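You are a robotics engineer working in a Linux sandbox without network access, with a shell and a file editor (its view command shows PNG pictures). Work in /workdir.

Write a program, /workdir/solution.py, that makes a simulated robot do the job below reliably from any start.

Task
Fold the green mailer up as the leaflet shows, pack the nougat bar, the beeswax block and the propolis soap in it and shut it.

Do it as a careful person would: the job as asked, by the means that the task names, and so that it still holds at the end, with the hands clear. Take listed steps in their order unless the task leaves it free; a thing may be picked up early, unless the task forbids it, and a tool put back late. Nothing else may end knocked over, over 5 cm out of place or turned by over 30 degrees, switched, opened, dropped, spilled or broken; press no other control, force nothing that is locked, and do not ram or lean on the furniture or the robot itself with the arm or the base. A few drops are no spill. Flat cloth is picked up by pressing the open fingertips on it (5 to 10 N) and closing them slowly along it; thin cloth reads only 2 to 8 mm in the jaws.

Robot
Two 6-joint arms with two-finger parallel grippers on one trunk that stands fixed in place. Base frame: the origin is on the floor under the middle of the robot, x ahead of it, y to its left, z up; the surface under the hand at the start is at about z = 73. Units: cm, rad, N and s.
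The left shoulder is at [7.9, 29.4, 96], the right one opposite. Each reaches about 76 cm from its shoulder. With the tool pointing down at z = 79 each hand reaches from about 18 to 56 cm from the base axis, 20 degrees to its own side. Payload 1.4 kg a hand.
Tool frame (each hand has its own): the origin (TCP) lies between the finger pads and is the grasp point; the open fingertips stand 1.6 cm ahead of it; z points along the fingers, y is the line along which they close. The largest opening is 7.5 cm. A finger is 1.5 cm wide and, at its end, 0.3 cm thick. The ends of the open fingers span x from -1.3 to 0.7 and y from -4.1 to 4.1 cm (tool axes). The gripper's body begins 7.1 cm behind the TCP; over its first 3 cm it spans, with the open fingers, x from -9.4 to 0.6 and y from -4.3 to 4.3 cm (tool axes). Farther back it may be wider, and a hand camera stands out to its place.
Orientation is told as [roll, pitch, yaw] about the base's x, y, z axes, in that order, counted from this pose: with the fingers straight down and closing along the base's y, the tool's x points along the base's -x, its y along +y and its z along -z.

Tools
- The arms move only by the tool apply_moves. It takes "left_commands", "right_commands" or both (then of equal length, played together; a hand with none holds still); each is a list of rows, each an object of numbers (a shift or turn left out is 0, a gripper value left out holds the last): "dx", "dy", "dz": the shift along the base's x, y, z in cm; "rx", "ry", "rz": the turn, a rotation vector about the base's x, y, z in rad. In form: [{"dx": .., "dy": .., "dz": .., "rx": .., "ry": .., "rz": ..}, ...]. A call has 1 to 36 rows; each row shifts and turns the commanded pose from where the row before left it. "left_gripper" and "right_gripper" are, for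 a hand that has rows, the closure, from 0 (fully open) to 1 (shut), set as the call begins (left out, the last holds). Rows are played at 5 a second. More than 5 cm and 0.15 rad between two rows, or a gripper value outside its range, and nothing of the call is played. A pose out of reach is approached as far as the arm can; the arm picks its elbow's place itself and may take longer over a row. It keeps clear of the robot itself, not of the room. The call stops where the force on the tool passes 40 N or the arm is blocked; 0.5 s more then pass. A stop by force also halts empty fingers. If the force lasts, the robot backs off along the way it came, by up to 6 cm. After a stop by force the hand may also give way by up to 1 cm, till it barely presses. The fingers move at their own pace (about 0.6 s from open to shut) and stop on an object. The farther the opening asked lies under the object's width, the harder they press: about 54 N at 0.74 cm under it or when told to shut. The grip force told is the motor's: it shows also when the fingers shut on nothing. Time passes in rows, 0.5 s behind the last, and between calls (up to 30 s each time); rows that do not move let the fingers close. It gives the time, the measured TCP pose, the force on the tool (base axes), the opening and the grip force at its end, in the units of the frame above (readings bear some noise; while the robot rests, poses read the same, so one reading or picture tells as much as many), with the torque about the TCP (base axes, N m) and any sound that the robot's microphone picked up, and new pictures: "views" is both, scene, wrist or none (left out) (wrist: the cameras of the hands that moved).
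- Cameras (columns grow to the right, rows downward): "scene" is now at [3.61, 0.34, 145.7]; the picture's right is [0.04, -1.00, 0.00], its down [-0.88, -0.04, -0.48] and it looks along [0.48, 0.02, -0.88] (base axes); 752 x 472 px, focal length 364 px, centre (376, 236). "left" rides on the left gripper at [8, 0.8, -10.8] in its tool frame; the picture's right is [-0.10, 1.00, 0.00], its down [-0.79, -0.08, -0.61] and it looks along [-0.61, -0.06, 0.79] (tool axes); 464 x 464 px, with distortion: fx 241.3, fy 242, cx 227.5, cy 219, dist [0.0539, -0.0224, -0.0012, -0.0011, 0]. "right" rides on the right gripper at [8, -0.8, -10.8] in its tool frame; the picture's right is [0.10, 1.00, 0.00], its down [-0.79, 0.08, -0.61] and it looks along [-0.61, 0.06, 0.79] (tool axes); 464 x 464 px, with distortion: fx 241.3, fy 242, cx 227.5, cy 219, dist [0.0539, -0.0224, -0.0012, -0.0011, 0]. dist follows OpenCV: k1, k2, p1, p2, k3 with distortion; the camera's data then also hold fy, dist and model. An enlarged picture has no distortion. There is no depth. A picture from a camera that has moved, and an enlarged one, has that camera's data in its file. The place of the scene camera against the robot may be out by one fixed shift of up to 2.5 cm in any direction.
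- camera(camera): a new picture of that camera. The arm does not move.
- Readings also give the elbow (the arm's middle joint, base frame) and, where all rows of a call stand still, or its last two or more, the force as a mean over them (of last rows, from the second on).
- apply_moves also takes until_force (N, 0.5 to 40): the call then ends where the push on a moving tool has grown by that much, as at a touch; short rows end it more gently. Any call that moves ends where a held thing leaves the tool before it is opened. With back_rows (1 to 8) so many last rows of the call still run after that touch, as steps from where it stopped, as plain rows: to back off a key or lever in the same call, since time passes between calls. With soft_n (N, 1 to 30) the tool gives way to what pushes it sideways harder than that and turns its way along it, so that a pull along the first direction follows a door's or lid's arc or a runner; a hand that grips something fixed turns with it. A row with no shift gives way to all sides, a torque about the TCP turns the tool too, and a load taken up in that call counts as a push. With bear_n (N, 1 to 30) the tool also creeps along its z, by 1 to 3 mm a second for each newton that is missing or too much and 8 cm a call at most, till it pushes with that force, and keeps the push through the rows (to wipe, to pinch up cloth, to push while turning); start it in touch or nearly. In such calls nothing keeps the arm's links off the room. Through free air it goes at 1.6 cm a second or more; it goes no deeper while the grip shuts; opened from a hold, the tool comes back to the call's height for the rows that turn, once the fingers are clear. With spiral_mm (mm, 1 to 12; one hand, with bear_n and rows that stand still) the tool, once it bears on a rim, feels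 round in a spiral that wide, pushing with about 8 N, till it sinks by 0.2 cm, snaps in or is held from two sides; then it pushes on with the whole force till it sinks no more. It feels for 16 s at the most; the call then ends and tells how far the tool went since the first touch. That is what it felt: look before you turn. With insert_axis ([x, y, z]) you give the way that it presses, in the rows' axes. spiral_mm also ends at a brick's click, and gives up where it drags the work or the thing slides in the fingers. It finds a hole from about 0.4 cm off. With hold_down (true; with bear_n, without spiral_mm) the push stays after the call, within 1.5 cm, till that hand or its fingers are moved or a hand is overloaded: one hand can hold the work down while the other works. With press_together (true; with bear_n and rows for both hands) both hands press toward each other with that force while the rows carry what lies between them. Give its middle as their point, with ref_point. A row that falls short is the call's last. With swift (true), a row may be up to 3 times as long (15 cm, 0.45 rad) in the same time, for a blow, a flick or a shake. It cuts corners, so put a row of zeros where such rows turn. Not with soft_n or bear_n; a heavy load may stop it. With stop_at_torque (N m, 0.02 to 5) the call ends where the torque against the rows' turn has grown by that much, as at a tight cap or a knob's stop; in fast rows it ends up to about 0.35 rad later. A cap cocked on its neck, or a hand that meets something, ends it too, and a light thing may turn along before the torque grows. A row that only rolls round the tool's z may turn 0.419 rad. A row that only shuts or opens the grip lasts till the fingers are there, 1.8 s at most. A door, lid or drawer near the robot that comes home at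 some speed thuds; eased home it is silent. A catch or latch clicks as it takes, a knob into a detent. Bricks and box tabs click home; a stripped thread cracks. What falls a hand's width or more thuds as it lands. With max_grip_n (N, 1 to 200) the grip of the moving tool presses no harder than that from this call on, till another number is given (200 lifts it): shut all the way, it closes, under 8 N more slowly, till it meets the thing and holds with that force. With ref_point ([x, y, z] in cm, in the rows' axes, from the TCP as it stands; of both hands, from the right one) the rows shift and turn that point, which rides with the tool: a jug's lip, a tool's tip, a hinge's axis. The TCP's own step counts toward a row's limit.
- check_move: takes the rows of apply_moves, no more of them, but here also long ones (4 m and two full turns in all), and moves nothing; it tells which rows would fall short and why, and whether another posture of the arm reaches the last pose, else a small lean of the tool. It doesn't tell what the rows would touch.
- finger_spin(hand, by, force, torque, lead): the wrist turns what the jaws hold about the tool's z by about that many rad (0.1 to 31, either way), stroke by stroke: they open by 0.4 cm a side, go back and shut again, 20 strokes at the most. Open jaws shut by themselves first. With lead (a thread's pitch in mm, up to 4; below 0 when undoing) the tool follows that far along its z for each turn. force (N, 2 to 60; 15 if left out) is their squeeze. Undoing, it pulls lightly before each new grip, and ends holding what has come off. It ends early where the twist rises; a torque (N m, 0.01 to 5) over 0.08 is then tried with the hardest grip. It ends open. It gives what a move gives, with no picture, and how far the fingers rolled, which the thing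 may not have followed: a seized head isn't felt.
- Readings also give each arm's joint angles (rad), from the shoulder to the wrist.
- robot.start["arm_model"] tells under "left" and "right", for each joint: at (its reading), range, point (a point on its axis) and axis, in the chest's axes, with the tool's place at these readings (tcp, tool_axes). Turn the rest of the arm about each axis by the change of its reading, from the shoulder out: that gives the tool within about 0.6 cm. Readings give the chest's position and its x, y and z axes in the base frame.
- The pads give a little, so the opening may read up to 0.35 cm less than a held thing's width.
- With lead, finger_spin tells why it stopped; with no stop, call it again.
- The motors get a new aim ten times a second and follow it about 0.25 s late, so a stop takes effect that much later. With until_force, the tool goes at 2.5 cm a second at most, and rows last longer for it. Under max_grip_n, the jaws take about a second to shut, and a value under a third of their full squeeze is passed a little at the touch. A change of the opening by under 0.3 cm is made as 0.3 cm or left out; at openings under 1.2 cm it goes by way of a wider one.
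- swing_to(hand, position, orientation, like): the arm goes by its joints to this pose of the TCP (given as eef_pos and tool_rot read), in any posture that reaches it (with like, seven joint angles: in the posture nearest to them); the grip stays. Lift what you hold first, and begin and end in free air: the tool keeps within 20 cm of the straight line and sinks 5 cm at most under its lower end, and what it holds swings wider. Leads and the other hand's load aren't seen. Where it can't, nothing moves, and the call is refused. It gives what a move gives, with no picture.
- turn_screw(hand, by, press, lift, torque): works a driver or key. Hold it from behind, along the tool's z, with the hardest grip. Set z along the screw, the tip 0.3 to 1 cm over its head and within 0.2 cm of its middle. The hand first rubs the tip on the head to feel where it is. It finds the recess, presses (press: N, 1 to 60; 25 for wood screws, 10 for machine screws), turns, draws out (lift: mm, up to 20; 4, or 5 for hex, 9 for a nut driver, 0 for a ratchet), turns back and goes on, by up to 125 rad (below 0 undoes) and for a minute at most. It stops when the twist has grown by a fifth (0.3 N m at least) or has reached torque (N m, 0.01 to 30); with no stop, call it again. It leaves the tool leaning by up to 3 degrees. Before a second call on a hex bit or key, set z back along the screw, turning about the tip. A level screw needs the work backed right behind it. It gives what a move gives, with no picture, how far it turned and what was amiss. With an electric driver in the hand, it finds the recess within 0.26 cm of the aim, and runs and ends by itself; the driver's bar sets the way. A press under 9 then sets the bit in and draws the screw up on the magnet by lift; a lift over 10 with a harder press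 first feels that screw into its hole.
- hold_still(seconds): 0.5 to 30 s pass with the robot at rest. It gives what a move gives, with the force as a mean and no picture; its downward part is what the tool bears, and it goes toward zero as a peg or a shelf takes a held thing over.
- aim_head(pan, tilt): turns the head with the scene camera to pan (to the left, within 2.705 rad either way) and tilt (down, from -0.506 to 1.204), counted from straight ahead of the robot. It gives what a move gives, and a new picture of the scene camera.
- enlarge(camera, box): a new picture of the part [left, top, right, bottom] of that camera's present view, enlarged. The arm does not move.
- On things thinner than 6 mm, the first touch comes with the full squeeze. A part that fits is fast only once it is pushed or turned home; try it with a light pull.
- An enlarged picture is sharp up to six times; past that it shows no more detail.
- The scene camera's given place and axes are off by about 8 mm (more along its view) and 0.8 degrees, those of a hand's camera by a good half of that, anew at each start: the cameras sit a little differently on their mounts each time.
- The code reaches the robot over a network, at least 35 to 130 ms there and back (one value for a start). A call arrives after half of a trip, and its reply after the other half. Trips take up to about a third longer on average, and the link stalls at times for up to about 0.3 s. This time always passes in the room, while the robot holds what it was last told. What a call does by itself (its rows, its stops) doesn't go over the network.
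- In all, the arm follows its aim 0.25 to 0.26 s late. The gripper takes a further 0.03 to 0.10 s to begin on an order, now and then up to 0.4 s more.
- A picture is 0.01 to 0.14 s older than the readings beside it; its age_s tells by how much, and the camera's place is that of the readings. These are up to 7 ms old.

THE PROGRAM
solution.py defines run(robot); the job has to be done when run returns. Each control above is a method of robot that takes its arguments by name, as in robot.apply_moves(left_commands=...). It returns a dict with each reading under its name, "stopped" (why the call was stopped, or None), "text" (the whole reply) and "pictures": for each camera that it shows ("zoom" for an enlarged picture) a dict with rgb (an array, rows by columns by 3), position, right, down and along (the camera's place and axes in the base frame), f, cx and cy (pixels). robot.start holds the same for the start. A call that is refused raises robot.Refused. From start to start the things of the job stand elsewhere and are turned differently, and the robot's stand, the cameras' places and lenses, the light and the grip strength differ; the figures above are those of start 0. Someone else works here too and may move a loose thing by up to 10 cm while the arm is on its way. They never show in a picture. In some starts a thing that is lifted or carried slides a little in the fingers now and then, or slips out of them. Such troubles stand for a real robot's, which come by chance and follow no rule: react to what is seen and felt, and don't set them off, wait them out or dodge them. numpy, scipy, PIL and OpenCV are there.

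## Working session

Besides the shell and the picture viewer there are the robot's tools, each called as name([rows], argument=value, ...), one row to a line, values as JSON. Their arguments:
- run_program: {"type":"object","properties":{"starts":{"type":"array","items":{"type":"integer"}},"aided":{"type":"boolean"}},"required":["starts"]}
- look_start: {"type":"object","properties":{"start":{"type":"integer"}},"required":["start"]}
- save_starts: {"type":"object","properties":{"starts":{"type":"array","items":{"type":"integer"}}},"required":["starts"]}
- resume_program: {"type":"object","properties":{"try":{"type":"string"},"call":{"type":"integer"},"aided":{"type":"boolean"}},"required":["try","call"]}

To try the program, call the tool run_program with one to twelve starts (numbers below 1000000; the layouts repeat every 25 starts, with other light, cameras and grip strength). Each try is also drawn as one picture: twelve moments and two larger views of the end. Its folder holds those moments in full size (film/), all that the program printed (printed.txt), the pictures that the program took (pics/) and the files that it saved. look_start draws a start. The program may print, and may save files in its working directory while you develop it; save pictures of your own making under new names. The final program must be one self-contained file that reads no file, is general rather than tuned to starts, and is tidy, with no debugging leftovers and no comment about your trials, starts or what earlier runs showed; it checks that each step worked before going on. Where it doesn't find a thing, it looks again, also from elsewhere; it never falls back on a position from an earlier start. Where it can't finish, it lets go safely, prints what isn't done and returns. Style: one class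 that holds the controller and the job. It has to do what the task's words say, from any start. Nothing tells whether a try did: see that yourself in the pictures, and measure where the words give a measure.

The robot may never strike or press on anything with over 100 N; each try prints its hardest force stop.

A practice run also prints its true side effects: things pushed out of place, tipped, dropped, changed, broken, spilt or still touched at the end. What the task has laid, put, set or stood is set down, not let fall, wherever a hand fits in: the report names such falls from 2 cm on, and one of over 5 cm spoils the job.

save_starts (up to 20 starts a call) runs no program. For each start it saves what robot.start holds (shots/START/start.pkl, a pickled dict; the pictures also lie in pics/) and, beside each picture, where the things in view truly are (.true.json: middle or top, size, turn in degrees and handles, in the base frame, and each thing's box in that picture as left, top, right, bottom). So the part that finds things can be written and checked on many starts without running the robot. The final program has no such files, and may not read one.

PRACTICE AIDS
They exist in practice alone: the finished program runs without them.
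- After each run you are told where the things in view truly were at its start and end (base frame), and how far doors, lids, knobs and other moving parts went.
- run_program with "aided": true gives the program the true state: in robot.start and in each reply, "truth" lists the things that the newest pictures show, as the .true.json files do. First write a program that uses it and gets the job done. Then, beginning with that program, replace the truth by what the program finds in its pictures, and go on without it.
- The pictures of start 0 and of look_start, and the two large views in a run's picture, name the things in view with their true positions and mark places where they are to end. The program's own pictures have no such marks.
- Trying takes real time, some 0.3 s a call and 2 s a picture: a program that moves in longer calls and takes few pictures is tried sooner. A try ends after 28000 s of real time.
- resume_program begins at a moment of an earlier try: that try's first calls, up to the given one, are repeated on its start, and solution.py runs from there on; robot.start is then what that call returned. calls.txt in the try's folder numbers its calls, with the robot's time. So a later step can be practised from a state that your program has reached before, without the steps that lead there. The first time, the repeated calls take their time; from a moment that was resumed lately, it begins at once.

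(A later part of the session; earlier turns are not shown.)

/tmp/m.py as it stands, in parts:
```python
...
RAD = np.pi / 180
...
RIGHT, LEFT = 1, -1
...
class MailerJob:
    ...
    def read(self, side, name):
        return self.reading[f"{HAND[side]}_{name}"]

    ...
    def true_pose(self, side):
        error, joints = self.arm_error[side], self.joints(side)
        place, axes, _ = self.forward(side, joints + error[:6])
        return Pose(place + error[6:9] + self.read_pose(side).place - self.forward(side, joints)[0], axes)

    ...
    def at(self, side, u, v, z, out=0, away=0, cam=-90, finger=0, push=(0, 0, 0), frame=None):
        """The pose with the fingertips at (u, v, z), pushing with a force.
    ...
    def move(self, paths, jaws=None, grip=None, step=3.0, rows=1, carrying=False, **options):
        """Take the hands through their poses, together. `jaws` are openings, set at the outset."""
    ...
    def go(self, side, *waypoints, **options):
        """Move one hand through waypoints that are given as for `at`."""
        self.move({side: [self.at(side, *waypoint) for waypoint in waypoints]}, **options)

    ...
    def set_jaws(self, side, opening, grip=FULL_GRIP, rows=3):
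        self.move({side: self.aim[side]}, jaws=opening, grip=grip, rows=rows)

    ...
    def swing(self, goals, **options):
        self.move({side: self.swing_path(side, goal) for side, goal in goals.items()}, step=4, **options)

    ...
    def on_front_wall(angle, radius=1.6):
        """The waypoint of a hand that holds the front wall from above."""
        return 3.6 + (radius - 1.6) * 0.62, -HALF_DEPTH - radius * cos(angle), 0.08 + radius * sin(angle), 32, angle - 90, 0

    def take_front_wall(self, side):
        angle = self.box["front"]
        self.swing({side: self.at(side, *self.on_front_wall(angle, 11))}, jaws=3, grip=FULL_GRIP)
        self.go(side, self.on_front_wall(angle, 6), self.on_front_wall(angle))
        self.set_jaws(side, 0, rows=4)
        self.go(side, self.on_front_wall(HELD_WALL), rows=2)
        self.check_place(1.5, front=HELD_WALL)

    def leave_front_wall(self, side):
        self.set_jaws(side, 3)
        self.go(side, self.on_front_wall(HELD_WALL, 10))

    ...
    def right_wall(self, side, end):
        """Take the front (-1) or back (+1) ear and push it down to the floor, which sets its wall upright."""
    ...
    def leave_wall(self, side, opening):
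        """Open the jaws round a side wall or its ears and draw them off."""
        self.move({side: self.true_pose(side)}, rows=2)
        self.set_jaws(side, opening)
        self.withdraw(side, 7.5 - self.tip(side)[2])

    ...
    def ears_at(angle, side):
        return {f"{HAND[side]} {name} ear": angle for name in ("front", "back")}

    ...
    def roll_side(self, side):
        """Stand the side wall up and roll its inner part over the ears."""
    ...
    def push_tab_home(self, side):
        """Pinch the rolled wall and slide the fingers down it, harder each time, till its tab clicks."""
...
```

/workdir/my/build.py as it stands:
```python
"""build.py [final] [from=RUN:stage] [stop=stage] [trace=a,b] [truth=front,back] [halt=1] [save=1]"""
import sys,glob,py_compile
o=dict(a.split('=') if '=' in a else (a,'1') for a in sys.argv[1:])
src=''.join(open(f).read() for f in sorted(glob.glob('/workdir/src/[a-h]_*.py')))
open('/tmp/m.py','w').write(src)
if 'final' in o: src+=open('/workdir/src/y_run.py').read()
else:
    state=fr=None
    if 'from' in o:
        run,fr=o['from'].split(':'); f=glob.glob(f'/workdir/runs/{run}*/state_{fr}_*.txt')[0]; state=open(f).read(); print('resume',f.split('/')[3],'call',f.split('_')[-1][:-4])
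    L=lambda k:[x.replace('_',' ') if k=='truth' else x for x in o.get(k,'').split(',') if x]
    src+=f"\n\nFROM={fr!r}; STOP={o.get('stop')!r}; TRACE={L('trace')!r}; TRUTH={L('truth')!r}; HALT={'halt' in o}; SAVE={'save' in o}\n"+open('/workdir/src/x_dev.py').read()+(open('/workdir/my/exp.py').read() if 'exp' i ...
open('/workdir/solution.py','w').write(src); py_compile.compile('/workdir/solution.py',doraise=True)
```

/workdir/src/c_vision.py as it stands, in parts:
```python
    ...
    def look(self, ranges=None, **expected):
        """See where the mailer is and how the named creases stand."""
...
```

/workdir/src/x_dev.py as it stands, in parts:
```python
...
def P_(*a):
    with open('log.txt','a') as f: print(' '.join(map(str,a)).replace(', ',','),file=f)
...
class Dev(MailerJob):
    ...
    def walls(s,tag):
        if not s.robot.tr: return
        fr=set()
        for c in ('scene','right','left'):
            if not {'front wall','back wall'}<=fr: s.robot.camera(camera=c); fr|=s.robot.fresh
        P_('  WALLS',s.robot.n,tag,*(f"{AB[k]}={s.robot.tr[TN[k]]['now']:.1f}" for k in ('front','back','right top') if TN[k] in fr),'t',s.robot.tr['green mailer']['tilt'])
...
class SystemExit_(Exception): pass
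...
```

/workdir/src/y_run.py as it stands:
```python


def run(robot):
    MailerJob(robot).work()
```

resume_program(try="115_start112", call=248, aided=true)

```text
start 112: the program ran to its end; ended at 472 s after 120 calls; force stops 2, the hardest at 41 N; side effects: parcel left front ear is still touched; parcel right side is still touched; parcel right inner is still touched; picture: runs/117_start112/film.png
truly, at the start (base frame, cm): green mailer middle [37.1, -4.5, 73.1], turned -70.0 degrees; nougat bar middle [45.1, 19.5, 73.8], turned -27.0 degrees; green mailer inside top [37.5, -4.4, 73.3], turned -70.0 degrees; beeswax block middle [32.7, 28.7, 73.8], turned -93.0 degrees; propolis soap middle [51.4, -26.0, 73.9], turned -44.0 degrees; green mailer right front ear middle [34.0, -16.2, 73.1], turned to -0.0 degrees (shut 90.0, open 0.0); green mailer right outer wall middle [40.8, -14.6, 73.1], turned to -0.0 degrees (shut 90.0, open 0.0); green mailer right wall top middle [41.7, -17.2, 73.1], turned to -0.0 degrees (shut 90.0, open 0.0); green mailer right inner wall middle [42.6, -19.7, 73.1], turned to 0.0 degrees (shut 90.0, open 0.0); green mailer front wall middle [30.5, -6.9, 73.1], turned to 0.0 degrees (shut 90.0, open 0.0); green mailer right back ear middle [47.0, -11.5, 73.1], turned to 0.0 degrees (shut 90.0, open 0.0); green mailer back wall middle [43.7, -2.1, 73.1], turned to -0.0 degrees (shut 90.0, open 0.0); green mailer left inner wall middle [31.6, 10.7, 73.1], turned to 0.0 degrees (shut 90.0, open 0.0); green mailer left wall top middle [32.5, 8.2, 73.1], turned to -0.0 degrees (shut 90.0, open 0.0); green mailer right lid wing middle [53.3, -8.1, 73.1], turned to 0.0 degrees (shut 90.0, open 0.0); green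 mailer left outer wall middle [33.4, 5.6, 73.1], turned to -0.0 degrees (shut 90.0, open 0.0)
truly, at the end (base frame, cm): green mailer middle [42.1, -0.8, 73.2], turned -93.0 degrees; green mailer inside top [42.5, -0.8, 73.3], turned -93.0 degrees; beeswax block middle [40.4, 36.6, 73.8], turned -14.0 degrees; propolis soap middle [41.1, -36.5, 73.9], turned 15.0 degrees; green mailer right outer wall middle [41.6, -9.1, 75.6], turned to 89.7 degrees (shut 90.0, open 0.0); green mailer right inner wall middle [41.7, -8.1, 76.1], turned to 112.8 degrees (shut 90.0, open 0.0); green mailer left front ear middle [40.0, 7.5, 75.4], turned to 86.1 degrees (shut 90.0, open 0.0); green mailer right front ear middle [39.0, -8.6, 75.4], turned to 89.4 degrees (shut 90.0, open 0.0); green mailer right wall top middle [41.6, -8.8, 78.2], turned to 56.8 degrees (shut 90.0, open 0.0); green mailer left outer wall middle [42.7, 9.9, 73.7], turned to 13.5 degrees (shut 90.0, open 0.0); green mailer left back ear middle [46.0, 7.8, 75.8], turned to 64.6 degrees (shut 90.0, open 0.0); green mailer left wall top middle [42.9, 12.5, 74.4], turned to 1.2 degrees (shut 90.0, open 0.0); green mailer left inner wall middle [43.0, 15.1, 75.1], turned to 1.2 degrees (shut 90.0, open 0.0); green mailer front wall middle [37.5, -0.5, 75.6], turned to 91.5 degrees (shut 90.0, open 0.0); green mailer back wall middle [47.3, -1.1, 75.5], turned to 76.8 degrees (shut 90.0, open 0.0); green mailer right lid wing middle [49.5, -10.1, 81.9], turned to -0.9 degrees (shut 90.0, open 0.0)
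truly, parts that move: green mailer right front ear turns from 90 (shut) to 0 (open) degrees: -0 at the start, -10.5 to 150.7 on the way, 89.4 at the end; green mailer right outer wall turns from 90 (shut) to 0 (open) degrees: -0 at the start, -0 to 90.5 on the way, 89.7 at the end; green mailer right wall top turns from 90 (shut) to 0 (open) degrees: -0 at the start, -0 to 70 on the way, 56.8 at the end; green mailer right inner wall turns from 90 (shut) to 0 (open) degrees: 0 at the start, 0 to 120.4 on the way, 112.8 at the end; green mailer front wall turns from 90 (shut) to 0 (open) degrees: 0 at the start, 0 to 140.2 on the way, 91.5 at the end; green mailer right back ear turns from 90 (shut) to 0 (open) degrees: 0 at the start, -10.4 to 128.1 on the way, 89.3 at the end; green mailer back wall turns from 90 (shut) to 0 (open) degrees: -0 at the start, -0 to 136 on the way, 76.8 at the end; green mailer left inner wall turns from 90 (shut) to 0 (open) degrees: 0 at the start, 0 to 7.5 on the way, 1.2 at the end
going on: a move was stopped (stopped in row 3 (right hand): the force on the tool passed its limit at 40 N (the readings are from after the stop); the commanded pose is now the measured one)
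going on: a move was stopped (stopped in row 3 (right hand): the force on the tool passed its limit at 41 N (the readings are from after the stop); the commanded pose is now the measured one)
stopped: the right side wall did not click; not done: fold the mailer, pack the nougat bar, pack the beeswax block, pack the propolis soap, shut the mailer
```

```bash
cd /workdir; cut -c1-170 runs/117_start112/log.txt | head -60; ls runs/117_start112/pics | wc -l
```

```text
== lock_sides call 248 t 0
 L253 take_front_wall:1264 [40.7,-0.6,-89.8] 0.96 d[-0.8,-0.1,-0.8] t1
  257 square_walls:1382 r[11.8,0.9,9.6] e[-0.2,-0.1,-0.4] F[1,-5,0] w0.0 F=74 Lfe=71 Lbe=65
  259 right_wall:1353 r[8.2,3.2,3.0] e[-0.3,0.2,-0.2] F[0,0,2] w4.0 F=74 B=53 Lfe=71 Lbe=65
  261 right_wall:1354 r[8.0,3.1,3.0] e[-0.0,0.0,-0.2] F[4,-6,3] w0.2 F=74 B=53 Lfe=71 Lbe=64
  263 right_wall:1355 r[7.6,2.2,2.0] e[0.0,0.2,-0.3] F[-2,2,9] w0.2 F=73 B=77 Lfe=71 Lbe=65
  265 right_wall:1356 r[7.5,1.7,0.9] e[-0.1,0.3,-0.2] F[-1,-2,23] w0.2 F=74 B=93 Lfe=71 Lbe=61
  WALLS 266 floor F=74.1 B=93.2 Rt=1.3 t 0
  WALLS 269 eased F=73.9 B=89.3 Rt=1.3 t 0
  274 right_wall:1353 r[8.2,2.5,2.3] e[-0.3,0.1,-0.4] F[3,-5,0] w4.0 F=74 B=60 Lfe=71 Lbe=62
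  276 right_wall:1354 r[8.0,2.4,2.4] e[-0.0,-0.1,-0.3] F[3,-4,2] w0.2 F=73 B=60 Lfe=71 Lbe=62
  278 right_wall:1355 r[7.7,2.1,1.8] e[0.1,0.1,-0.4] F[-2,4,6] w0.2 F=73 B=72 Lfe=71 Lbe=62
  280 right_wall:1356 r[7.5,1.3,0.5] e[-0.1,-0.1,-0.6] F[-1,1,9] w0.2 F=74 B=93 Lfe=71 Lbe=60
  WALLS 281 floor F=74.1 B=93.2 Rt=1.3 t 0
  WALLS 284 eased F=74.4 B=90.2 Rt=1.3 t 0
  286 square_walls:1388 l[4.0,-5.1,1.8] e[0.2,-0.0,0.2] F[-1,1,-1] w3.0 F=73 B=90 Lfe=71 Lbe=61
  290 square_walls:1389 l[9.2,0.6,1.2] e[0.5,-0.1,0.3] F[1,-2,2] w4.7 B=90 Lfe=71 Lbe=61
  292 square_walls:1391 l[8.6,0.4,0.9] e[0.5,-0.3,0.1] F[2,-2,2] w0.7 F=72 B=90 Lfe=81 Lbe=80
 L293 square_walls:1392 [40.7,-0.5,-90.8] 0.96 d[-0.8,-0.2,-0.8] F=73/72 B=85/90 Lfe(90/81) Lbe(90/80) Lo(39/13) Rbe(64/97)
  295 square_walls:1394 l[8.4,0.1,0.8] e[0.4,-0.3,0.1] F[2,-4,2] w0.7 F=71 B=90 Lfe=85 Lbe=85
  297 square_walls:1394 l[8.1,0.4,0.7] e[0.5,-0.3,0.1] F[1,-5,1] w0.7 F=71 B=90 Lfe=90 Lbe=89
  299 square_walls:1395 l[8.2,0.4,0.7] e[0.6,-0.3,0.1] F[3,-3,5] w0.2 F=71 B=90 Lfe=91 Lbe=90
  301 square_walls:1396 l[8.2,0.3,0.6] e[0.6,-0.4,0.0] F[1,-2,13] w0.2 F=71 B=90 Lfe=91 Lbe=90
  306 right_wall:1353 r[8.3,-2.0,2.3] e[-0.2,0.2,-0.2] F[2,-3,1] w4.0 F=72 B=90 Lfe=91 Lbe=90
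  308 right_wall:1354 r[7.8,-2.0,2.4] e[-0.2,0.2,-0.2] F[3,-1,3] w0.2 F=71 B=90 Lfe=90 Lbe=89
  310 right_wall:1355 r[7.6,-1.8,2.1] e[-0.0,0.1,-0.1] F[2,-7,16] w0.2 F=76 B=92 Lfe=88 Lbe=87
  312 right_wall:1356 r[7.8,-1.6,1.1] e[0.1,-0.2,0.1] F[0,-6,23] w0.2 F=93 B=92 Lfe=88 Lbe=86
  WALLS 313 floor F=93.2 B=92.2 Rt=1.3 t 0
  WALLS 316 eased F=92.2 B=91.8 Rt=1.3 t 0
  318 square_walls:1399 l[8.0,0.5,0.5] e[0.4,-0.2,-0.1] F[2,-2,4] w0.2 F=92 B=92 Lfe=88 Lbe=87
  323 square_walls:1401 r[20.8,0.1,9.7] e[-0.2,0.1,-0.3] F[-1,-4,1] w1.6 F=92 B=92 Lfe=88 Lbe=87
 L324 square_walls:1402 [41.3,-0.6,-93.1] 0.93 d[-0.9,-0.1,-1.1] F=94/92 B=88/92 Lo(39/13)
  WALLS 334 rolled F=91.7 B=79.6 Rt=69.9 t 0
  STOP 355 push_tab_home:1437 stopped in row 3 (right hand): the force on the tool passed its limit at 40 N (the readings are from after the stop); the commanded pose is 
  STOP 363 push_tab_home:1437 stopped in row 3 (right hand): the force on the tool passed its limit at 41 N (the readings are from after the stop); the commanded pose is 
 LET GO 366 Failure('the right side wall did not click')
d[-0.8,0.2,-0.1] B(88/77) Lbe(90/65) Lo(39/14) Rfe(76/89) Rbe(64/89) Ro(41/90) Rt(0/57) Ri(0/113)
END 367 472.0 5
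F=92 B=77 Lfe=86 Lbe=65 Lo=14 Lt=1 Li=1 Rfe=89 Rbe=89 Ro=90 Rt=57 Ri=113
78
```

```bash
cd /workdir; cp -r src /workdir/my/src_116
cat > my/exp.py <<'E'
def lock_sides(self):
    side, other = RIGHT, LEFT
    self.take_front_wall(other)
    self.swing({side: self.at(side, 21, 0, 10, 45)}, jaws=0)
    self.roll_side(side)
    self.go(side, (7.95, 0, 1.7, 0, -22), jaws=0, grip=10, rows=7)
    self.walls('clamped')
    self.leave_front_wall(other)
    self.go(other, (13, -3, 10, 20, -20, -50))
    self.look({"front": (55, 95), "back": (50, 95)}, **{f"right {name}": 90 for name in ("outer", "top", "inner")}, **self.ears_at(90, side))
    self.right_wall(other, -1)
    self.leave_wall(other, 1.6)
    self.walls('left front')
    self.right_wall(other, 1)
    P_('click',self.push_tab_home(side))
    self.walls('end')
    raise SystemExit_()
def ease_back(self, side, end, angle, wrench):
    self.walls('pushed')
    self.move({side: self.true_pose(side)._replace(wrench=wrench / 2)}, rows=3)
    self.walls('relaxed')
Dev.lock_sides=lock_sides; Dev.ease_back=ease_back
E
python my/build.py from=115_start112:lock_sides trace=lock_sides,right_wall,push_tab_home,roll_side truth=front,back,right_top,right_inner,left_outer halt exp
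```

```text
resume 115_start112 call 248
```

resume_program(try="115_start112", call=248, aided=true)

```text
start 112: the program ran to its end; ended at 382 s after 34 calls; force stops 1, the hardest at 42 N; side effects: parcel front is still touched; parcel right side is still touched; parcel right inner is still touched; picture: runs/118_start112/film.png
truly, at the start (base frame, cm): green mailer middle [37.1, -4.5, 73.1], turned -70.0 degrees; nougat bar middle [45.1, 19.5, 73.8], turned -27.0 degrees; green mailer inside top [37.5, -4.4, 73.3], turned -70.0 degrees; beeswax block middle [32.7, 28.7, 73.8], turned -93.0 degrees; propolis soap middle [51.4, -26.0, 73.9], turned -44.0 degrees; green mailer right front ear middle [34.0, -16.2, 73.1], turned to -0.0 degrees (shut 90.0, open 0.0); green mailer right outer wall middle [40.8, -14.6, 73.1], turned to -0.0 degrees (shut 90.0, open 0.0); green mailer right wall top middle [41.7, -17.2, 73.1], turned to -0.0 degrees (shut 90.0, open 0.0); green mailer right inner wall middle [42.6, -19.7, 73.1], turned to 0.0 degrees (shut 90.0, open 0.0); green mailer front wall middle [30.5, -6.9, 73.1], turned to 0.0 degrees (shut 90.0, open 0.0); green mailer right back ear middle [47.0, -11.5, 73.1], turned to 0.0 degrees (shut 90.0, open 0.0); green mailer back wall middle [43.7, -2.1, 73.1], turned to -0.0 degrees (shut 90.0, open 0.0); green mailer left inner wall middle [31.6, 10.7, 73.1], turned to 0.0 degrees (shut 90.0, open 0.0); green mailer left wall top middle [32.5, 8.2, 73.1], turned to -0.0 degrees (shut 90.0, open 0.0); green mailer right lid wing middle [53.3, -8.1, 73.1], turned to 0.0 degrees (shut 90.0, open 0.0); green mailer left outer wall middle [33.4, 5.6, 73.1], turned to -0.0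 degrees (shut 90.0, open 0.0)
truly, at the end (base frame, cm): green mailer middle [41.6, -0.2, 73.1], turned -88.0 degrees; green mailer inside top [42.0, -0.2, 73.3], turned -88.0 degrees; beeswax block middle [40.4, 36.6, 73.8], turned -14.0 degrees; propolis soap middle [41.1, -36.5, 73.9], turned 15.0 degrees; green mailer right wall top middle [41.8, -7.4, 78.1], turned to 51.2 degrees (shut 90.0, open 0.0); green mailer right inner wall middle [41.7, -5.1, 77.1], turned to 58.8 degrees (shut 90.0, open 0.0); green mailer right outer wall middle [41.8, -8.1, 75.5], turned to 99.7 degrees (shut 90.0, open 0.0); green mailer left front ear middle [37.9, 8.4, 75.8], turned to 70.6 degrees (shut 90.0, open 0.0); green mailer right front ear middle [37.7, -6.7, 75.7], turned to 140.5 degrees (shut 90.0, open 0.0); green mailer front wall middle [36.3, -0.3, 75.4], turned to 74.5 degrees (shut 90.0, open 0.0); green mailer right back ear middle [46.1, -7.4, 76.1], turned to 107.7 degrees (shut 90.0, open 0.0); green mailer left outer wall middle [41.3, 10.1, 74.6], turned to 37.6 degrees (shut 90.0, open 0.0); green mailer back wall middle [47.6, 0.0, 75.2], turned to 57.3 degrees (shut 90.0, open 0.0); green mailer left wall top middle [41.3, 12.2, 76.3], turned to 1.3 degrees (shut 90.0, open 0.0); green mailer left back ear middle [45.7, 8.8, 76.0], turned to 64.5 degrees (shut 90.0, open 0.0); green mailer left inner wall middle [41.2, 14.3, 78.0], turned to 1.4 degrees (shut 90.0, open 0.0)
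truly, parts that move: green mailer right front ear turns from 90 (shut) to 0 (open) degrees: -0 at the start, -0 to 140.8 on the way, 140.5 at the end; green mailer right outer wall turns from 90 (shut) to 0 (open) degrees: -0 at the start, -0 to 100 on the way, 99.7 at the end; green mailer right wall top turns from 90 (shut) to 0 (open) degrees: -0 at the start, -0 to 63.2 on the way, 51.2 at the end; green mailer right inner wall turns from 90 (shut) to 0 (open) degrees: 0 at the start, 0 to 58.8 on the way, 58.8 at the end; green mailer front wall turns from 90 (shut) to 0 (open) degrees: 0 at the start, 0 to 74.5 on the way, 74.5 at the end; green mailer right back ear turns from 90 (shut) to 0 (open) degrees: 0 at the start, 0 to 109.7 on the way, 107.7 at the end; green mailer back wall turns from 90 (shut) to 0 (open) degrees: -0 at the start, -0 to 57.3 on the way, 57.3 at the end; green mailer left inner wall turns from 90 (shut) to 0 (open) degrees: 0 at the start, 0 to 1.4 on the way, 1.4 at the end
stopped: a move was stopped (stopped in row 4 (right hand): the force on the tool passed its limit at 42 N (the readings are from after the stop); the commanded pose is now the measured one); not done: fold the mailer, pack the nougat bar, pack the beeswax block, pack the propolis soap, shut the mailer
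```

```bash
cd /workdir; cut -c1-170 runs/118_start112/log.txt | head -60
```

```text
== lock_sides call 248 t 0
 L253 take_front_wall:1264 [40.7,-0.6,-89.8] 0.95 d[-0.8,-0.1,-0.8] t1
  255 lock_sides:1893 r[21.0,0.1,9.6] e[-0.0,0.1,-0.4] F[-2,-4,2] w0.0 F=74 B=57 Rt=1 Ri=1 Lo=38
  258 roll_side:1421 r[15.4,0.2,1.0] e[-0.1,0.2,-0.4] F[1,2,-3] w0.0 F=74 B=57 Rt=1 Ri=1 Lo=38
  262 roll_side:1422 r[10.1,0.1,3.1] e[0.1,0.1,-0.5] F[2,2,-2] w0.0 F=74 Rt=1 Ri=1 Lo=38
  266 roll_side:1423 r[8.5,0.1,7.1] e[-0.0,0.1,-0.4] F[1,-1,-2] w0.0 F=73 Rt=3 Ri=2 Lo=38
  270 roll_side:1426 r[9.4,0.1,5.6] e[-0.1,0.1,-0.2] F[0,-2,2] w5.9 F=74 Rt=10 Ri=8 Lo=38
  274 roll_side:1426 r[7.1,0.1,4.4] e[0.2,0.1,-0.2] F[3,0,3] w5.9 F=74 Rt=34 Ri=12 Lo=38
  276 roll_side:1426 r[6.4,0.1,3.7] e[-0.2,0.1,0.1] F[2,4,2] w4.7 F=74 B=57 Rt=63 Ri=24 Lo=38
  STOP 277 roll_side:1426 stopped in row 4 (right hand): the held thing left the tool; the commanded pose is now the measured one []
  279 roll_side:1426 r[5.9,0.2,3.2] e[-0.9,0.2,0.8] F[6,-2,18] w3.8 F=74 B=57 Rt=52 Ri=58 Lo=38
  STOP 280 roll_side:1426 stopped in row 4 (right hand): the force on the tool passed its limit at 42 N (the readings are from after the stop); the commanded pose is now 
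 LET GO 280 Failure('a move was stopped (stopped in row 4 (right hand): the force on the tool passed its limit at 42 N (the readings are from after the stop); the command
d[-0.9,-0.4,-1.8] Rfe(76/140) Rbe(64/108) Ro(41/100) Rt(0/51) Ri(0/59)
END 281 382.1 5
F=74 B=57 Lfe=71 Lbe=64 Lo=38 Lt=1 Rfe=140 Rbe=108 Ro=100 Rt=51 Ri=59
```

```bash
cd /workdir; cat > my/exp.py <<'E'
def roll_side(self, side, first=False):
    def jaws_at(outer, inner, away):
        du, dz = np.subtract(inner, outer)
        opening = np.hypot(du, dz)
        self.go(side, (outer[0], 0, outer[1], np.arctan2(dz, -du) / RAD, away, -90, -opening / 2),
                jaws=opening, rows=4)
    self.go(side, (21, 0, 10, 45), (20.5, 0, 1.5, 60), (15.5, 0, 1.4, 60), jaws=0)
    self.go(side, (12.6, 0, 1.4, 60), (11.2, 0, 2.5, 60), (10, 0, 3.6, 60), step=0.7)
    self.go(side, (9.5, 0, 6.4, 60), (8.5, 0, 7.5, 50))
    if first: self.go(-side, self.on_front_wall(89), rows=4)
    for fingers in (((11.5, 3.6), (7.5, 8), 0), ((9.3, 2.6), (5.8, 7), 0), ((9, 2.2), (5.4, 5.2), -11),
                    ((8.8, 1.9), (5.5, 3.4), -22), ((8.6, 1.3), (5.2, 1.7), -22), ((8.55, 1.2), (5.6, 1.2), -22)):
        jaws_at(*fingers)
def lock_sides(self):
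    side, other = RIGHT, LEFT
    self.take_front_wall(other)
    self.swing({side: self.at(side, 21, 0, 10, 45)}, jaws=0)
    self.roll_side(side, True)
    self.go(side, (7.95, 0, 1.7, 0, -22), jaws=0, grip=10, rows=7)
    self.set_jaws(other, 3)
    self.go(other, self.on_front_wall(89, 10), (13, -3, 10, 20, -20, -50))
    self.look({"front": (55, 95), "back": (50, 95)}, **{f"right {name}": 90 for name in ("outer", "top", "inner")}, **self.ears_at(90, side))
    self.right_wall(other, -1)
    self.leave_wall(other, 1.6)
    self.walls('left front')
    self.right_wall(other, 1)
    P_('click',self.push_tab_home(side))
    self.walls('end')
    raise SystemExit_()
def ease_back(self, side, end, angle, wrench):
    self.walls('pushed')
    self.move({side: self.true_pose(side)._replace(wrench=wrench / 2)}, rows=3)
    self.walls('relaxed')
Dev.lock_sides=lock_sides; Dev.ease_back=ease_back; Dev.roll_side=roll_side
E
python my/build.py from=115_start112:lock_sides trace=lock_sides,right_wall,push_tab_home,roll_side truth=front,back,right_outer,right_top,right_inner,right_front_ear,right_back_ear,left_outer halt exp
```

```text
resume 115_start112 call 248
```

resume_program(try="115_start112", call=248, aided=true)

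```text
start 112: the program ran to its end; ended at 455 s after 208 calls; force stops 0; side effects: parcel left back ear is still touched; parcel right side is still touched; parcel right inner is still touched; picture: runs/119_start112/film.png
truly, at the start (base frame, cm): green mailer middle [37.1, -4.5, 73.1], turned -70.0 degrees; nougat bar middle [45.1, 19.5, 73.8], turned -27.0 degrees; green mailer inside top [37.5, -4.4, 73.3], turned -70.0 degrees; beeswax block middle [32.7, 28.7, 73.8], turned -93.0 degrees; propolis soap middle [51.4, -26.0, 73.9], turned -44.0 degrees; green mailer right front ear middle [34.0, -16.2, 73.1], turned to -0.0 degrees (shut 90.0, open 0.0); green mailer right outer wall middle [40.8, -14.6, 73.1], turned to -0.0 degrees (shut 90.0, open 0.0); green mailer right wall top middle [41.7, -17.2, 73.1], turned to -0.0 degrees (shut 90.0, open 0.0); green mailer right inner wall middle [42.6, -19.7, 73.1], turned to 0.0 degrees (shut 90.0, open 0.0); green mailer front wall middle [30.5, -6.9, 73.1], turned to 0.0 degrees (shut 90.0, open 0.0); green mailer right back ear middle [47.0, -11.5, 73.1], turned to 0.0 degrees (shut 90.0, open 0.0); green mailer back wall middle [43.7, -2.1, 73.1], turned to -0.0 degrees (shut 90.0, open 0.0); green mailer left inner wall middle [31.6, 10.7, 73.1], turned to 0.0 degrees (shut 90.0, open 0.0); green mailer left wall top middle [32.5, 8.2, 73.1], turned to -0.0 degrees (shut 90.0, open 0.0); green mailer right lid wing middle [53.3, -8.1, 73.1], turned to 0.0 degrees (shut 90.0, open 0.0); green mailer left outer wall middle [33.4, 5.6, 73.1], turned to -0.0 degrees (shut 90.0, open 0.0)
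truly, at the end (base frame, cm): green mailer middle [41.4, -0.3, 73.2], turned -84.0 degrees; green mailer inside top [41.8, -0.3, 73.3], turned -84.0 degrees; beeswax block middle [40.4, 36.6, 73.8], turned -14.0 degrees; propolis soap middle [41.1, -36.5, 73.9], turned 15.0 degrees; green mailer right inner wall middle [42.2, -7.6, 76.1], turned to 111.2 degrees (shut 90.0, open 0.0); green mailer right outer wall middle [42.4, -8.6, 75.6], turned to 89.5 degrees (shut 90.0, open 0.0); green mailer left back ear middle [44.1, 8.0, 76.0], turned to 91.5 degrees (shut 90.0, open 0.0); green mailer right front ear middle [39.1, -8.6, 75.8], turned to 89.2 degrees (shut 90.0, open 0.0); green mailer right wall top middle [42.3, -8.4, 78.2], turned to 56.2 degrees (shut 90.0, open 0.0); green mailer left outer wall middle [40.3, 10.1, 74.2], turned to 26.6 degrees (shut 90.0, open 0.0); green mailer right back ear middle [45.9, -7.9, 76.0], turned to 89.2 degrees (shut 90.0, open 0.0); green mailer left wall top middle [40.0, 12.5, 75.5], turned to 1.3 degrees (shut 90.0, open 0.0); green mailer left front ear middle [37.2, 7.9, 75.8], turned to 70.6 degrees (shut 90.0, open 0.0); green mailer left inner wall middle [39.7, 14.8, 76.8], turned to 1.3 degrees (shut 90.0, open 0.0); green mailer left lid wing middle [49.5, 9.5, 81.3], turned to -0.5 degrees (shut 90.0, open 0.0); green mailer back wall middle [46.9, 0.3, 75.4], turned to 69.3 degrees (shut 90.0, open 0.0)
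truly, parts that move: green mailer right front ear turns from 90 (shut) to 0 (open) degrees: -0 at the start, -0 to 90.4 on the way, 89.2 at the end; green mailer right outer wall turns from 90 (shut) to 0 (open) degrees: -0 at the start, -0 to 90.6 on the way, 89.5 at the end; green mailer right wall top turns from 90 (shut) to 0 (open) degrees: -0 at the start, -0 to 77.4 on the way, 56.2 at the end; green mailer right inner wall turns from 90 (shut) to 0 (open) degrees: 0 at the start, 0 to 120.3 on the way, 111.2 at the end; green mailer front wall turns from 90 (shut) to 0 (open) degrees: 0 at the start, 0 to 91.9 on the way, 91 at the end; green mailer right back ear turns from 90 (shut) to 0 (open) degrees: 0 at the start, 0 to 93.8 on the way, 89.2 at the end; green mailer back wall turns from 90 (shut) to 0 (open) degrees: -0 at the start, -0 to 70.1 on the way, 69.3 at the end; green mailer left inner wall turns from 90 (shut) to 0 (open) degrees: 0 at the start, 0 to 1.4 on the way, 1.3 at the end
```

```bash
cd /workdir; cut -c1-170 runs/119_start112/log.txt | head -60
```

```text
== lock_sides call 248 t 0
 L253 take_front_wall:1264 [40.7,-0.6,-89.8] 0.96 d[-0.8,-0.1,-0.8] t1
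  257 lock_sides:1906 r[21.0,0.1,9.6] e[-0.0,0.1,-0.3] F[-3,-5,1] w0.0 F=74 B=57 Ro=41 Rt=1 Ri=1 Rfe=76 Lo=38
  260 roll_side:1896 r[15.4,0.2,1.0] e[-0.1,0.2,-0.4] F[0,2,-2] w0.0 F=74 B=57 Ro=41 Rt=1 Ri=1 Rfe=76 Rbe=64 Lo=38
  264 roll_side:1897 r[10.0,0.2,3.0] e[0.0,0.2,-0.6] F[1,-3,0] w0.0 F=74 Ro=61 Rt=1 Ri=1 Rfe=78 Rbe=70 Lo=38
  268 roll_side:1898 r[8.5,0.1,7.1] e[-0.0,0.1,-0.3] F[2,1,-3] w0.0 F=74 Ro=88 Rt=3 Ri=2 Rfe=89 Rbe=88 Lo=38
  271 roll_side:1899 l[3.9,-4.7,1.9] e[0.3,-0.0,0.3] F[2,-3,3] w0.2 F=88 B=56 Ro=88 Rt=3 Ri=2 Rfe=89 Rbe=88 Lo=15
  273 roll_side:1902 r[9.4,0.1,5.7] e[-0.1,0.1,-0.1] F[1,-3,1] w5.9 F=88 B=56 Ro=90 Rt=11 Ri=9 Rfe=90 Rbe=90 Lo=15
  275 roll_side:1902 r[7.7,0.2,4.5] e[0.2,0.2,-0.3] F[4,2,0] w5.6 F=88 B=57 Ro=91 Rt=42 Ri=12 Rfe=90 Rbe=91 Lo=15
  277 roll_side:1902 r[7.0,0.2,3.8] e[-0.1,0.3,0.1] F[2,2,2] w4.7 F=88 B=58 Ro=91 Rt=73 Ri=16 Rfe=90 Rbe=94 Lo=15
  279 roll_side:1902 r[6.7,0.4,2.6] e[-0.4,0.4,-0.0] F[1,-1,3] w3.6 F=88 B=59 Ro=89 Rt=76 Ri=53 Rfe=89 Rbe=92 Lo=15
  281 roll_side:1902 r[6.6,0.5,1.4] e[-0.3,0.5,-0.1] F[1,-3,3] w3.6 F=88 B=60 Ro=88 Rt=77 Ri=68 Rfe=89 Rbe=90 Lo=15
  283 roll_side:1902 r[6.9,0.5,1.1] e[-0.2,0.4,-0.1] F[2,-2,2] w3.0 F=88 B=60 Ro=88 Rt=76 Ri=80 Rfe=89 Rbe=89 Lo=15
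  285 lock_sides:1908 r[8.1,0.3,1.3] e[0.1,0.2,-0.4] F[-2,4,-2] w0.9 F=89 B=60 Ro=90 Rt=70 Ri=110 Rfe=89 Rbe=90 Lo=15
  287 lock_sides:1909 l[3.7,-4.7,2.0] e[0.1,-0.0,0.3] F[0,0,-1] w3.0 F=88 B=60 Ro=90 Rt=70 Ri=110 Rfe=89 Rbe=90 Lo=15
  291 lock_sides:1910 l[13.0,-3.1,10.1] e[-0.0,-0.1,0.1] F[-1,1,0] w3.0 F=88 B=60 Ro=90 Rt=70 Ri=111 Rfe=89 Rbe=90
 L292 lock_sides:1911 [40.8,-0.7,-89.1] 0.93 d[-0.7,-0.1,-0.1] t1 F=89/88 B=58/60 Rt(90/70) Ri(90/111)
  294 right_wall:1353 l[8.5,-1.8,1.9] e[0.0,-0.1,0.1] F[2,-3,1] w4.0 F=88 B=60 Ro=90 Rt=69 Ri=111 Rfe=89 Rbe=90 Lo=17
  296 right_wall:1354 l[8.2,-1.7,2.1] e[0.2,-0.1,0.3] F[0,2,1] w0.2 F=88 B=60 Ro=90 Rt=69 Ri=111 Rfe=90 Rbe=90 Lo=26
  298 right_wall:1355 l[7.8,-2.3,2.3] e[0.2,-0.2,0.0] F[-2,2,7] w0.2 F=80 B=60 Ro=90 Rt=68 Ri=112 Rfe=89 Rbe=89 Lo=26
  300 right_wall:1356 l[8.0,-2.0,1.5] e[0.4,-0.6,0.6] F[0,-5,22] w0.2 F=92 B=61 Ro=90 Rt=68 Ri=112 Rfe=90 Rbe=90 Lo=26
  WALLS 301 pushed F=91.9 B=60.6 Rt=68.0 t 1
  WALLS 303 relaxed F=91.6 B=60.6 Rt=68.0 t 1
  WALLS 307 left front F=91.3 B=60.7 Rt=67.7 t 1
  311 right_wall:1353 l[8.7,2.9,3.2] e[0.2,-0.1,0.1] F[-2,3,0] w4.0 F=91 Ro=90 Rt=68 Ri=112 Rfe=90 Rbe=90 Lo=26
  315 right_wall:1354 l[8.3,2.7,3.3] e[0.3,-0.3,0.2] F[2,-4,0] w0.2 B=61 Ro=90 Rt=67 Ri=113 Rfe=90 Rbe=90 Lo=26
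  319 right_wall:1355 l[7.9,2.4,2.7] e[0.3,0.3,0.5] F[-1,6,12] w0.2 B=69 Ro=90 Rt=67 Ri=113 Rfe=90 Rbe=90 Lo=26
  321 right_wall:1356 l[8.2,2.5,2.1] e[0.6,1.0,0.9] F[1,7,18] w0.2 F=91 B=70 Ro=90 Rt=62 Ri=117 Rfe=90 Rbe=90 Lo=26
  WALLS 322 pushed F=91.1 B=70.1 Rt=62.4 t 1
  WALLS 324 relaxed F=91.1 B=70.0 Rt=61.3 t 1
  328 push_tab_home:1432 r[7.8,0.1,1.4] e[-0.1,0.1,-0.4] F[-2,0,3] w0.9 B=70 Ro=90 Rt=61 Ri=119 Rfe=90 Rbe=90 Lo=26
  332 push_tab_home:1435 r[7.8,0.1,1.4] e[-0.1,0.1,-0.3] F[-1,0,0] w0.9 B=70 Ro=90 Rt=61 Ri=119 Rfe=90 Rbe=90 Lo=26
  336 push_tab_home:1437 r[7.7,0.2,1.0] e[-0.2,0.2,0.0] F[1,-1,8] w0.9 B=70 Ro=90 Rt=61 Ri=119 Rfe=90 Rbe=90 Lo=26
  340 push_tab_home:1437 r[7.8,0.1,0.9] e[-0.1,0.1,0.4] F[0,-3,19] w0.9 B=70 Ro=90 Rt=61 Ri=119 Rfe=90 Rbe=90 Lo=26
  344 push_tab_home:1437 r[7.8,0.1,0.6] e[-0.1,0.1,0.8] F[4,-8,29] w0.9 B=70 Ro=90 Rt=61 Ri=118 Rfe=90 Rbe=90 Lo=26
  348 push_tab_home:1440 r[7.8,0.2,0.8] e[-0.1,0.2,0.2] F[-1,-2,15] w0.9 B=70 Ro=90 Rt=61 Ri=118 Rfe=90 Rbe=90 Lo=26
  352 push_tab_home:1443 r[7.7,0.3,0.5] e[-0.2,0.3,-0.1] F[0,-2,6] w1.8 B=70 Ro=90 Rt=57 Ri=116 Rfe=90 Rbe=90 Lo=26
  356 push_tab_home:1444 r[7.6,0.2,1.2] e[-0.3,0.2,-0.5] F[-1,1,-3] w1.8 B=70 Ro=90 Rt=56 Ri=115 Rfe=89 Rbe=89 Lo=26
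  360 push_tab_home:1432 r[7.8,0.0,1.2] e[-0.1,0.0,-0.5] F[-4,1,0] w0.8 B=70 Ro=90 Rt=59 Ri=120 Rfe=90 Rbe=90 Lo=27
  364 push_tab_home:1435 r[7.8,-0.1,1.2] e[-0.1,-0.0,-0.5] F[1,-3,0] w0.9 B=70 Ro=90 Rt=59 Ri=120 Rfe=90 Rbe=90 Lo=27
  368 push_tab_home:1437 r[7.8,0.0,0.9] e[-0.1,0.0,-0.1] F[-1,-2,7] w0.9 B=70 Ro=90 Rt=60 Ri=119 Rfe=90 Rbe=90 Lo=27
  372 push_tab_home:1437 r[7.9,-0.0,0.8] e[-0.0,-0.0,0.3] F[0,-4,17] w0.9 B=70 Ro=90 Rt=60 Ri=119 Rfe=90 Rbe=90 Lo=27
  376 push_tab_home:1437 r[8.0,-0.2,0.3] e[0.1,-0.2,0.6] F[3,-6,32] w0.9 B=70 Ro=90 Rt=61 Ri=119 Rfe=90 Rbe=90 Lo=27
  380 push_tab_home:1440 r[7.9,-0.0,0.7] e[0.0,-0.0,0.5] F[1,-7,25] w0.9 B=70 Ro=90 Rt=61 Ri=119 Rfe=90 Rbe=90 Lo=27
  384 push_tab_home:1443 r[7.8,0.0,0.3] e[-0.1,0.0,0.0] F[0,-2,15] w1.8 B=70 Ro=90 Rt=57 Ri=116 Rfe=90 Rbe=90 Lo=27
  388 push_tab_home:1444 r[7.7,0.3,1.2] e[-0.1,0.3,-0.5] F[-2,2,-4] w1.9 B=70 Ro=90 Rt=56 Ri=114 Rfe=89 Rbe=89 Lo=27
  392 push_tab_home:1432 r[7.8,0.0,1.2] e[-0.1,0.0,-0.5] F[-1,-1,0] w0.8 B=70 Ro=90 Rt=59 Ri=120 Rfe=90 Rbe=90 Lo=27
  396 push_tab_home:1435 r[7.8,-0.0,1.2] e[-0.1,-0.0,-0.5] F[-2,0,0] w0.9 B=70 Ro=90 Rt=59 Ri=120 Rfe=90 Rbe=90 Lo=27
  400 push_tab_home:1437 r[7.8,-0.1,1.0] e[-0.1,-0.1,-0.0] F[-1,-1,8] w0.9 B=70 Ro=90 Rt=60 Ri=120 Rfe=90 Rbe=90 Lo=27
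  404 push_tab_home:1437 r[7.9,-0.1,0.8] e[-0.0,-0.1,0.3] F[1,-5,20] w0.9 B=69 Ro=90 Rt=60 Ri=119 Rfe=90 Rbe=90 Lo=27
  408 push_tab_home:1437 r[8.0,-0.3,0.2] e[0.1,-0.3,0.7] F[3,-10,33] w0.9 B=69 Ro=90 Rt=61 Ri=119 Rfe=90 Rbe=90 Lo=27
  412 push_tab_home:1440 r[7.9,-0.2,0.7] e[-0.0,-0.1,0.5] F[3,-9,26] w0.9 B=69 Ro=90 Rt=61 Ri=119 Rfe=90 Rbe=90 Lo=27
  416 push_tab_home:1443 r[7.8,-0.0,0.3] e[-0.1,-0.0,0.1] F[0,-2,14] w1.9 B=69 Ro=90 Rt=58 Ri=116 Rfe=90 Rbe=90 Lo=27
  420 push_tab_home:1444 r[7.7,0.1,1.3] e[-0.2,0.1,-0.4] F[-1,0,-2] w1.9 B=69 Ro=90 Rt=56 Ri=114 Rfe=89 Rbe=89 Lo=27
  424 push_tab_home:1432 r[7.8,-0.2,1.2] e[-0.1,-0.1,-0.5] F[-2,0,0] w0.8 B=69 Ro=90 Rt=59 Ri=120 Rfe=90 Rbe=90 Lo=27
  428 push_tab_home:1435 r[7.8,-0.2,1.2] e[-0.1,-0.2,-0.5] F[-4,1,-1] w0.8 B=69 Ro=90 Rt=59 Ri=120 Rfe=90 Rbe=90 Lo=27
  432 push_tab_home:1437 r[7.8,-0.1,1.0] e[-0.1,-0.1,-0.0] F[3,-6,10] w0.8 B=69 Ro=90 Rt=60 Ri=120 Rfe=90 Rbe=90 Lo=27
  436 push_tab_home:1437 r[7.9,-0.2,0.9] e[-0.0,-0.2,0.4] F[-1,-3,21] w0.8 B=69 Ro=90 Rt=60 Ri=120 Rfe=90 Rbe=90 Lo=27
  440 push_tab_home:1437 r[8.0,-0.4,0.2] e[0.1,-0.4,0.8] F[4,-9,38] w0.8 B=69 Ro=90 Rt=61 Ri=119 Rfe=90 Rbe=90 Lo=27
  444 push_tab_home:1440 r[7.9,-0.2,0.8] e[-0.0,-0.2,0.5] F[2,-8,27] w0.8 B=69 Ro=90 Rt=61 Ri=119 Rfe=90 Rbe=90 Lo=27
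```

```bash
cd /workdir; python - <<'E'
s=open('my/exp.py').read()
a=s.index("    self.go(side, (7.95, 0, 1.7, 0, -22), jaws=0, grip=10"); b=s.index("    P_('click'")
s=s[:a]+'''    self.set_jaws(other, 3)
    self.go(other, self.on_front_wall(89, 10), (13, -3, 10, 20, -20, -50))
    self.look({"front": (55, 95), "back": (50, 95)}, **{f"right {name}": 90 for name in ("outer", "top", "inner")}, **self.ears_at(90, side))
    self.right_wall(other, 1)
    self.go(side, (7.95, 0, 1.7, 0, -22), jaws=0, grip=10, rows=7)
    self.leave_wall(other, 1.6)
    self.look({"front": (55, 95), "back": (50, 95)})
    self.right_wall(other, -1)
'''+s[b:]
open('my/exp.py','w').write(s)
E
python my/build.py from=115_start112:lock_sides trace=lock_sides,right_wall truth=front,back,right_top,right_inner,right_front_ear,right_back_ear,left_outer halt exp
```

```text
resume 115_start112 call 248
```

resume_program(try="115_start112", call=248, aided=true)

```text
start 112: the program ran to its end; ended at 405 s after 51 calls; force stops 1, the hardest at 40 N; side effects: parcel front is still touched; parcel right side is still touched; parcel right inner is still touched; picture: runs/120_start112/film.png
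truly, at the start (base frame, cm): green mailer middle [37.1, -4.5, 73.1], turned -70.0 degrees; nougat bar middle [45.1, 19.5, 73.8], turned -27.0 degrees; green mailer inside top [37.5, -4.4, 73.3], turned -70.0 degrees; beeswax block middle [32.7, 28.7, 73.8], turned -93.0 degrees; propolis soap middle [51.4, -26.0, 73.9], turned -44.0 degrees; green mailer right front ear middle [34.0, -16.2, 73.1], turned to -0.0 degrees (shut 90.0, open 0.0); green mailer right outer wall middle [40.8, -14.6, 73.1], turned to -0.0 degrees (shut 90.0, open 0.0); green mailer right wall top middle [41.7, -17.2, 73.1], turned to -0.0 degrees (shut 90.0, open 0.0); green mailer right inner wall middle [42.6, -19.7, 73.1], turned to 0.0 degrees (shut 90.0, open 0.0); green mailer front wall middle [30.5, -6.9, 73.1], turned to 0.0 degrees (shut 90.0, open 0.0); green mailer right back ear middle [47.0, -11.5, 73.1], turned to 0.0 degrees (shut 90.0, open 0.0); green mailer back wall middle [43.7, -2.1, 73.1], turned to -0.0 degrees (shut 90.0, open 0.0); green mailer left inner wall middle [31.6, 10.7, 73.1], turned to 0.0 degrees (shut 90.0, open 0.0); green mailer left wall top middle [32.5, 8.2, 73.1], turned to -0.0 degrees (shut 90.0, open 0.0); green mailer right lid wing middle [53.3, -8.1, 73.1], turned to 0.0 degrees (shut 90.0, open 0.0); green mailer left outer wall middle [33.4, 5.6, 73.1], turned to -0.0 degrees (shut 90.0, open 0.0)
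truly, at the end (base frame, cm): green mailer middle [42.0, -0.2, 73.3], turned -88.0 degrees; green mailer inside top [42.4, -0.2, 73.5], turned -88.0 degrees; beeswax block middle [40.4, 36.6, 73.8], turned -14.0 degrees; propolis soap middle [41.1, -36.5, 73.9], turned 15.0 degrees; green mailer right outer wall middle [42.3, -8.5, 75.8], turned to 90.3 degrees (shut 90.0, open 0.0); green mailer right inner wall middle [42.2, -7.9, 76.2], turned to 115.9 degrees (shut 90.0, open 0.0); green mailer right front ear middle [39.0, -8.3, 76.0], turned to 89.7 degrees (shut 90.0, open 0.0); green mailer right wall top middle [42.2, -8.1, 78.4], turned to 63.8 degrees (shut 90.0, open 0.0); green mailer left front ear middle [38.1, 8.7, 75.7], turned to 60.2 degrees (shut 90.0, open 0.0); green mailer left wall top middle [41.4, 12.7, 75.5], turned to 1.3 degrees (shut 90.0, open 0.0); green mailer left outer wall middle [41.5, 10.3, 74.3], turned to 27.4 degrees (shut 90.0, open 0.0); green mailer left inner wall middle [41.3, 15.0, 76.8], turned to 1.3 degrees (shut 90.0, open 0.0); green mailer front wall middle [36.8, -0.4, 75.6], turned to 77.1 degrees (shut 90.0, open 0.0); green mailer right lid wing middle [47.8, -8.7, 82.7], turned to 0.0 degrees (shut 90.0, open 0.0); green mailer back wall middle [46.5, 0.0, 75.8], turned to 91.5 degrees (shut 90.0, open 0.0); green mailer left back ear middle [44.2, 8.1, 75.4], turned to 84.6 degrees (shut 90.0, open 0.0)
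truly, parts that move: green mailer right front ear turns from 90 (shut) to 0 (open) degrees: -0 at the start, -0 to 90.4 on the way, 89.7 at the end; green mailer right outer wall turns from 90 (shut) to 0 (open) degrees: -0 at the start, -0 to 90.6 on the way, 90.3 at the end; green mailer right wall top turns from 90 (shut) to 0 (open) degrees: -0 at the start, -0 to 77.4 on the way, 63.8 at the end; green mailer right inner wall turns from 90 (shut) to 0 (open) degrees: 0 at the start, 0 to 115.9 on the way, 115.9 at the end; green mailer front wall turns from 90 (shut) to 0 (open) degrees: 0 at the start, 0 to 88.2 on the way, 77.1 at the end; green mailer right back ear turns from 90 (shut) to 0 (open) degrees: 0 at the start, 0 to 93.8 on the way, 89.4 at the end; green mailer back wall turns from 90 (shut) to 0 (open) degrees: -0 at the start, -0 to 91.8 on the way, 91.5 at the end; green mailer left inner wall turns from 90 (shut) to 0 (open) degrees: 0 at the start, 0 to 1.4 on the way, 1.3 at the end
going on: a hand did not get where it should
stopped: a move was stopped (stopped in row 4 (left hand): the force on the tool passed its limit at 40 N (the readings are from after the stop); the commanded pose is now the measured one); not done: fold the mailer, pack the nougat bar, pack the beeswax block, pack the propolis soap, shut the mailer
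```

```bash
cd /workdir; cut -c1-170 runs/120_start112/log.txt | head -40
```

```text
== lock_sides call 248 t 0
 L253 take_front_wall:1264 [40.7,-0.6,-89.8] 0.95 d[-0.8,-0.1,-0.8] t1
  257 lock_sides:1906 r[21.0,0.1,9.6] e[-0.0,0.1,-0.4] F[-2,-4,2] w0.0 F=74 B=57 Rt=1 Ri=1 Rfe=76 Lo=38
  269 lock_sides:1908 l[3.8,-4.7,1.9] e[0.2,-0.1,0.2] F[0,0,0] w3.0 F=79 B=60 Rt=76 Ri=80 Rfe=89 Rbe=89 Lo=27
  271 lock_sides:1909 l[13.1,-3.2,10.1] e[0.1,-0.2,0.1] F[-1,1,-2] w3.0 F=79 B=60 Rt=76 Ri=80 Rfe=89 Rbe=89 Lo=27
 L272 lock_sides:1910 [40.9,-0.4,-88.6] 0.95 d[-0.7,-0.1,-0.6] F=79/79 B=57/60 Lo(39/27) Rt(90/76) Ri(90/80)
  276 right_wall:1353 l[8.5,2.8,3.3] e[0.0,-0.1,0.2] F[4,-7,2] w4.0 F=79 Rt=76 Ri=80 Rfe=89 Rbe=89 Lo=27
  280 right_wall:1354 l[8.1,2.8,3.4] e[0.1,-0.2,0.3] F[3,-4,0] w0.2 F=79 Rt=74 Ri=83 Rfe=89 Rbe=89 Lo=27
  282 right_wall:1355 l[7.8,1.8,2.3] e[0.2,-0.1,0.1] F[-3,3,4] w0.2 F=75 B=81 Rt=66 Ri=90 Rfe=89 Rbe=89 Lo=27
  STOP 283 right_wall:1356 None ['row 4 (row 4: the arm would meet the other arm; short by 0.6 cm and 0.052 rad)']
  STOP 284 right_wall:1356 None ['row 1 (row 1: the arm would meet the other arm; short by 1.7 cm and 0.07 rad)']
  STOP 285 right_wall:1356 None ['row 1 (row 1: the arm would meet the other arm; short by 1.7 cm and 0.07 rad)']
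  WALLS 286 pushed F=75.3 B=91.0 Rt=66.6 t 0
  WALLS 288 relaxed F=75.3 B=91.4 Rt=66.8 t 0
  292 lock_sides:1912 r[7.9,-0.1,1.2] e[-0.0,-0.1,-0.5] F[1,-3,-1] w0.9 F=76 B=92 Rt=67 Ri=113 Rfe=90 Rbe=89 Lo=27
 L296 lock_sides:1914 [41.0,0.6,-86.8] 0.95 d[-0.8,0.7,0.2] t1 F=77/77 B=51 Lfe(71/60) Lbe(65/85) Lo(39/27) Rt(90/64) Ri(90/116)
  STOP 297 right_wall:1353 stopped in row 4 (left hand): the force on the tool passed its limit at 40 N (the readings are from after the stop); the commanded pose is now 
 LET GO 297 Failure('a move was stopped (stopped in row 4 (left hand): the force on the tool passed its limit at 40 N (the readings are from after the stop); the commande
d[-1.0,0.8,1.2] t1 B(51/92) Lfe(71/60) Lbe(65/85) Lo(39/27) Rt(90/64) Ri(90/116)
END 298 405.0 5
F=77 B=92 Lfe=60 Lbe=85 Lo=27 Lt=1 Li=1 Rfe=90 Ro=90 Rt=64 Ri=116 Rw=0
```

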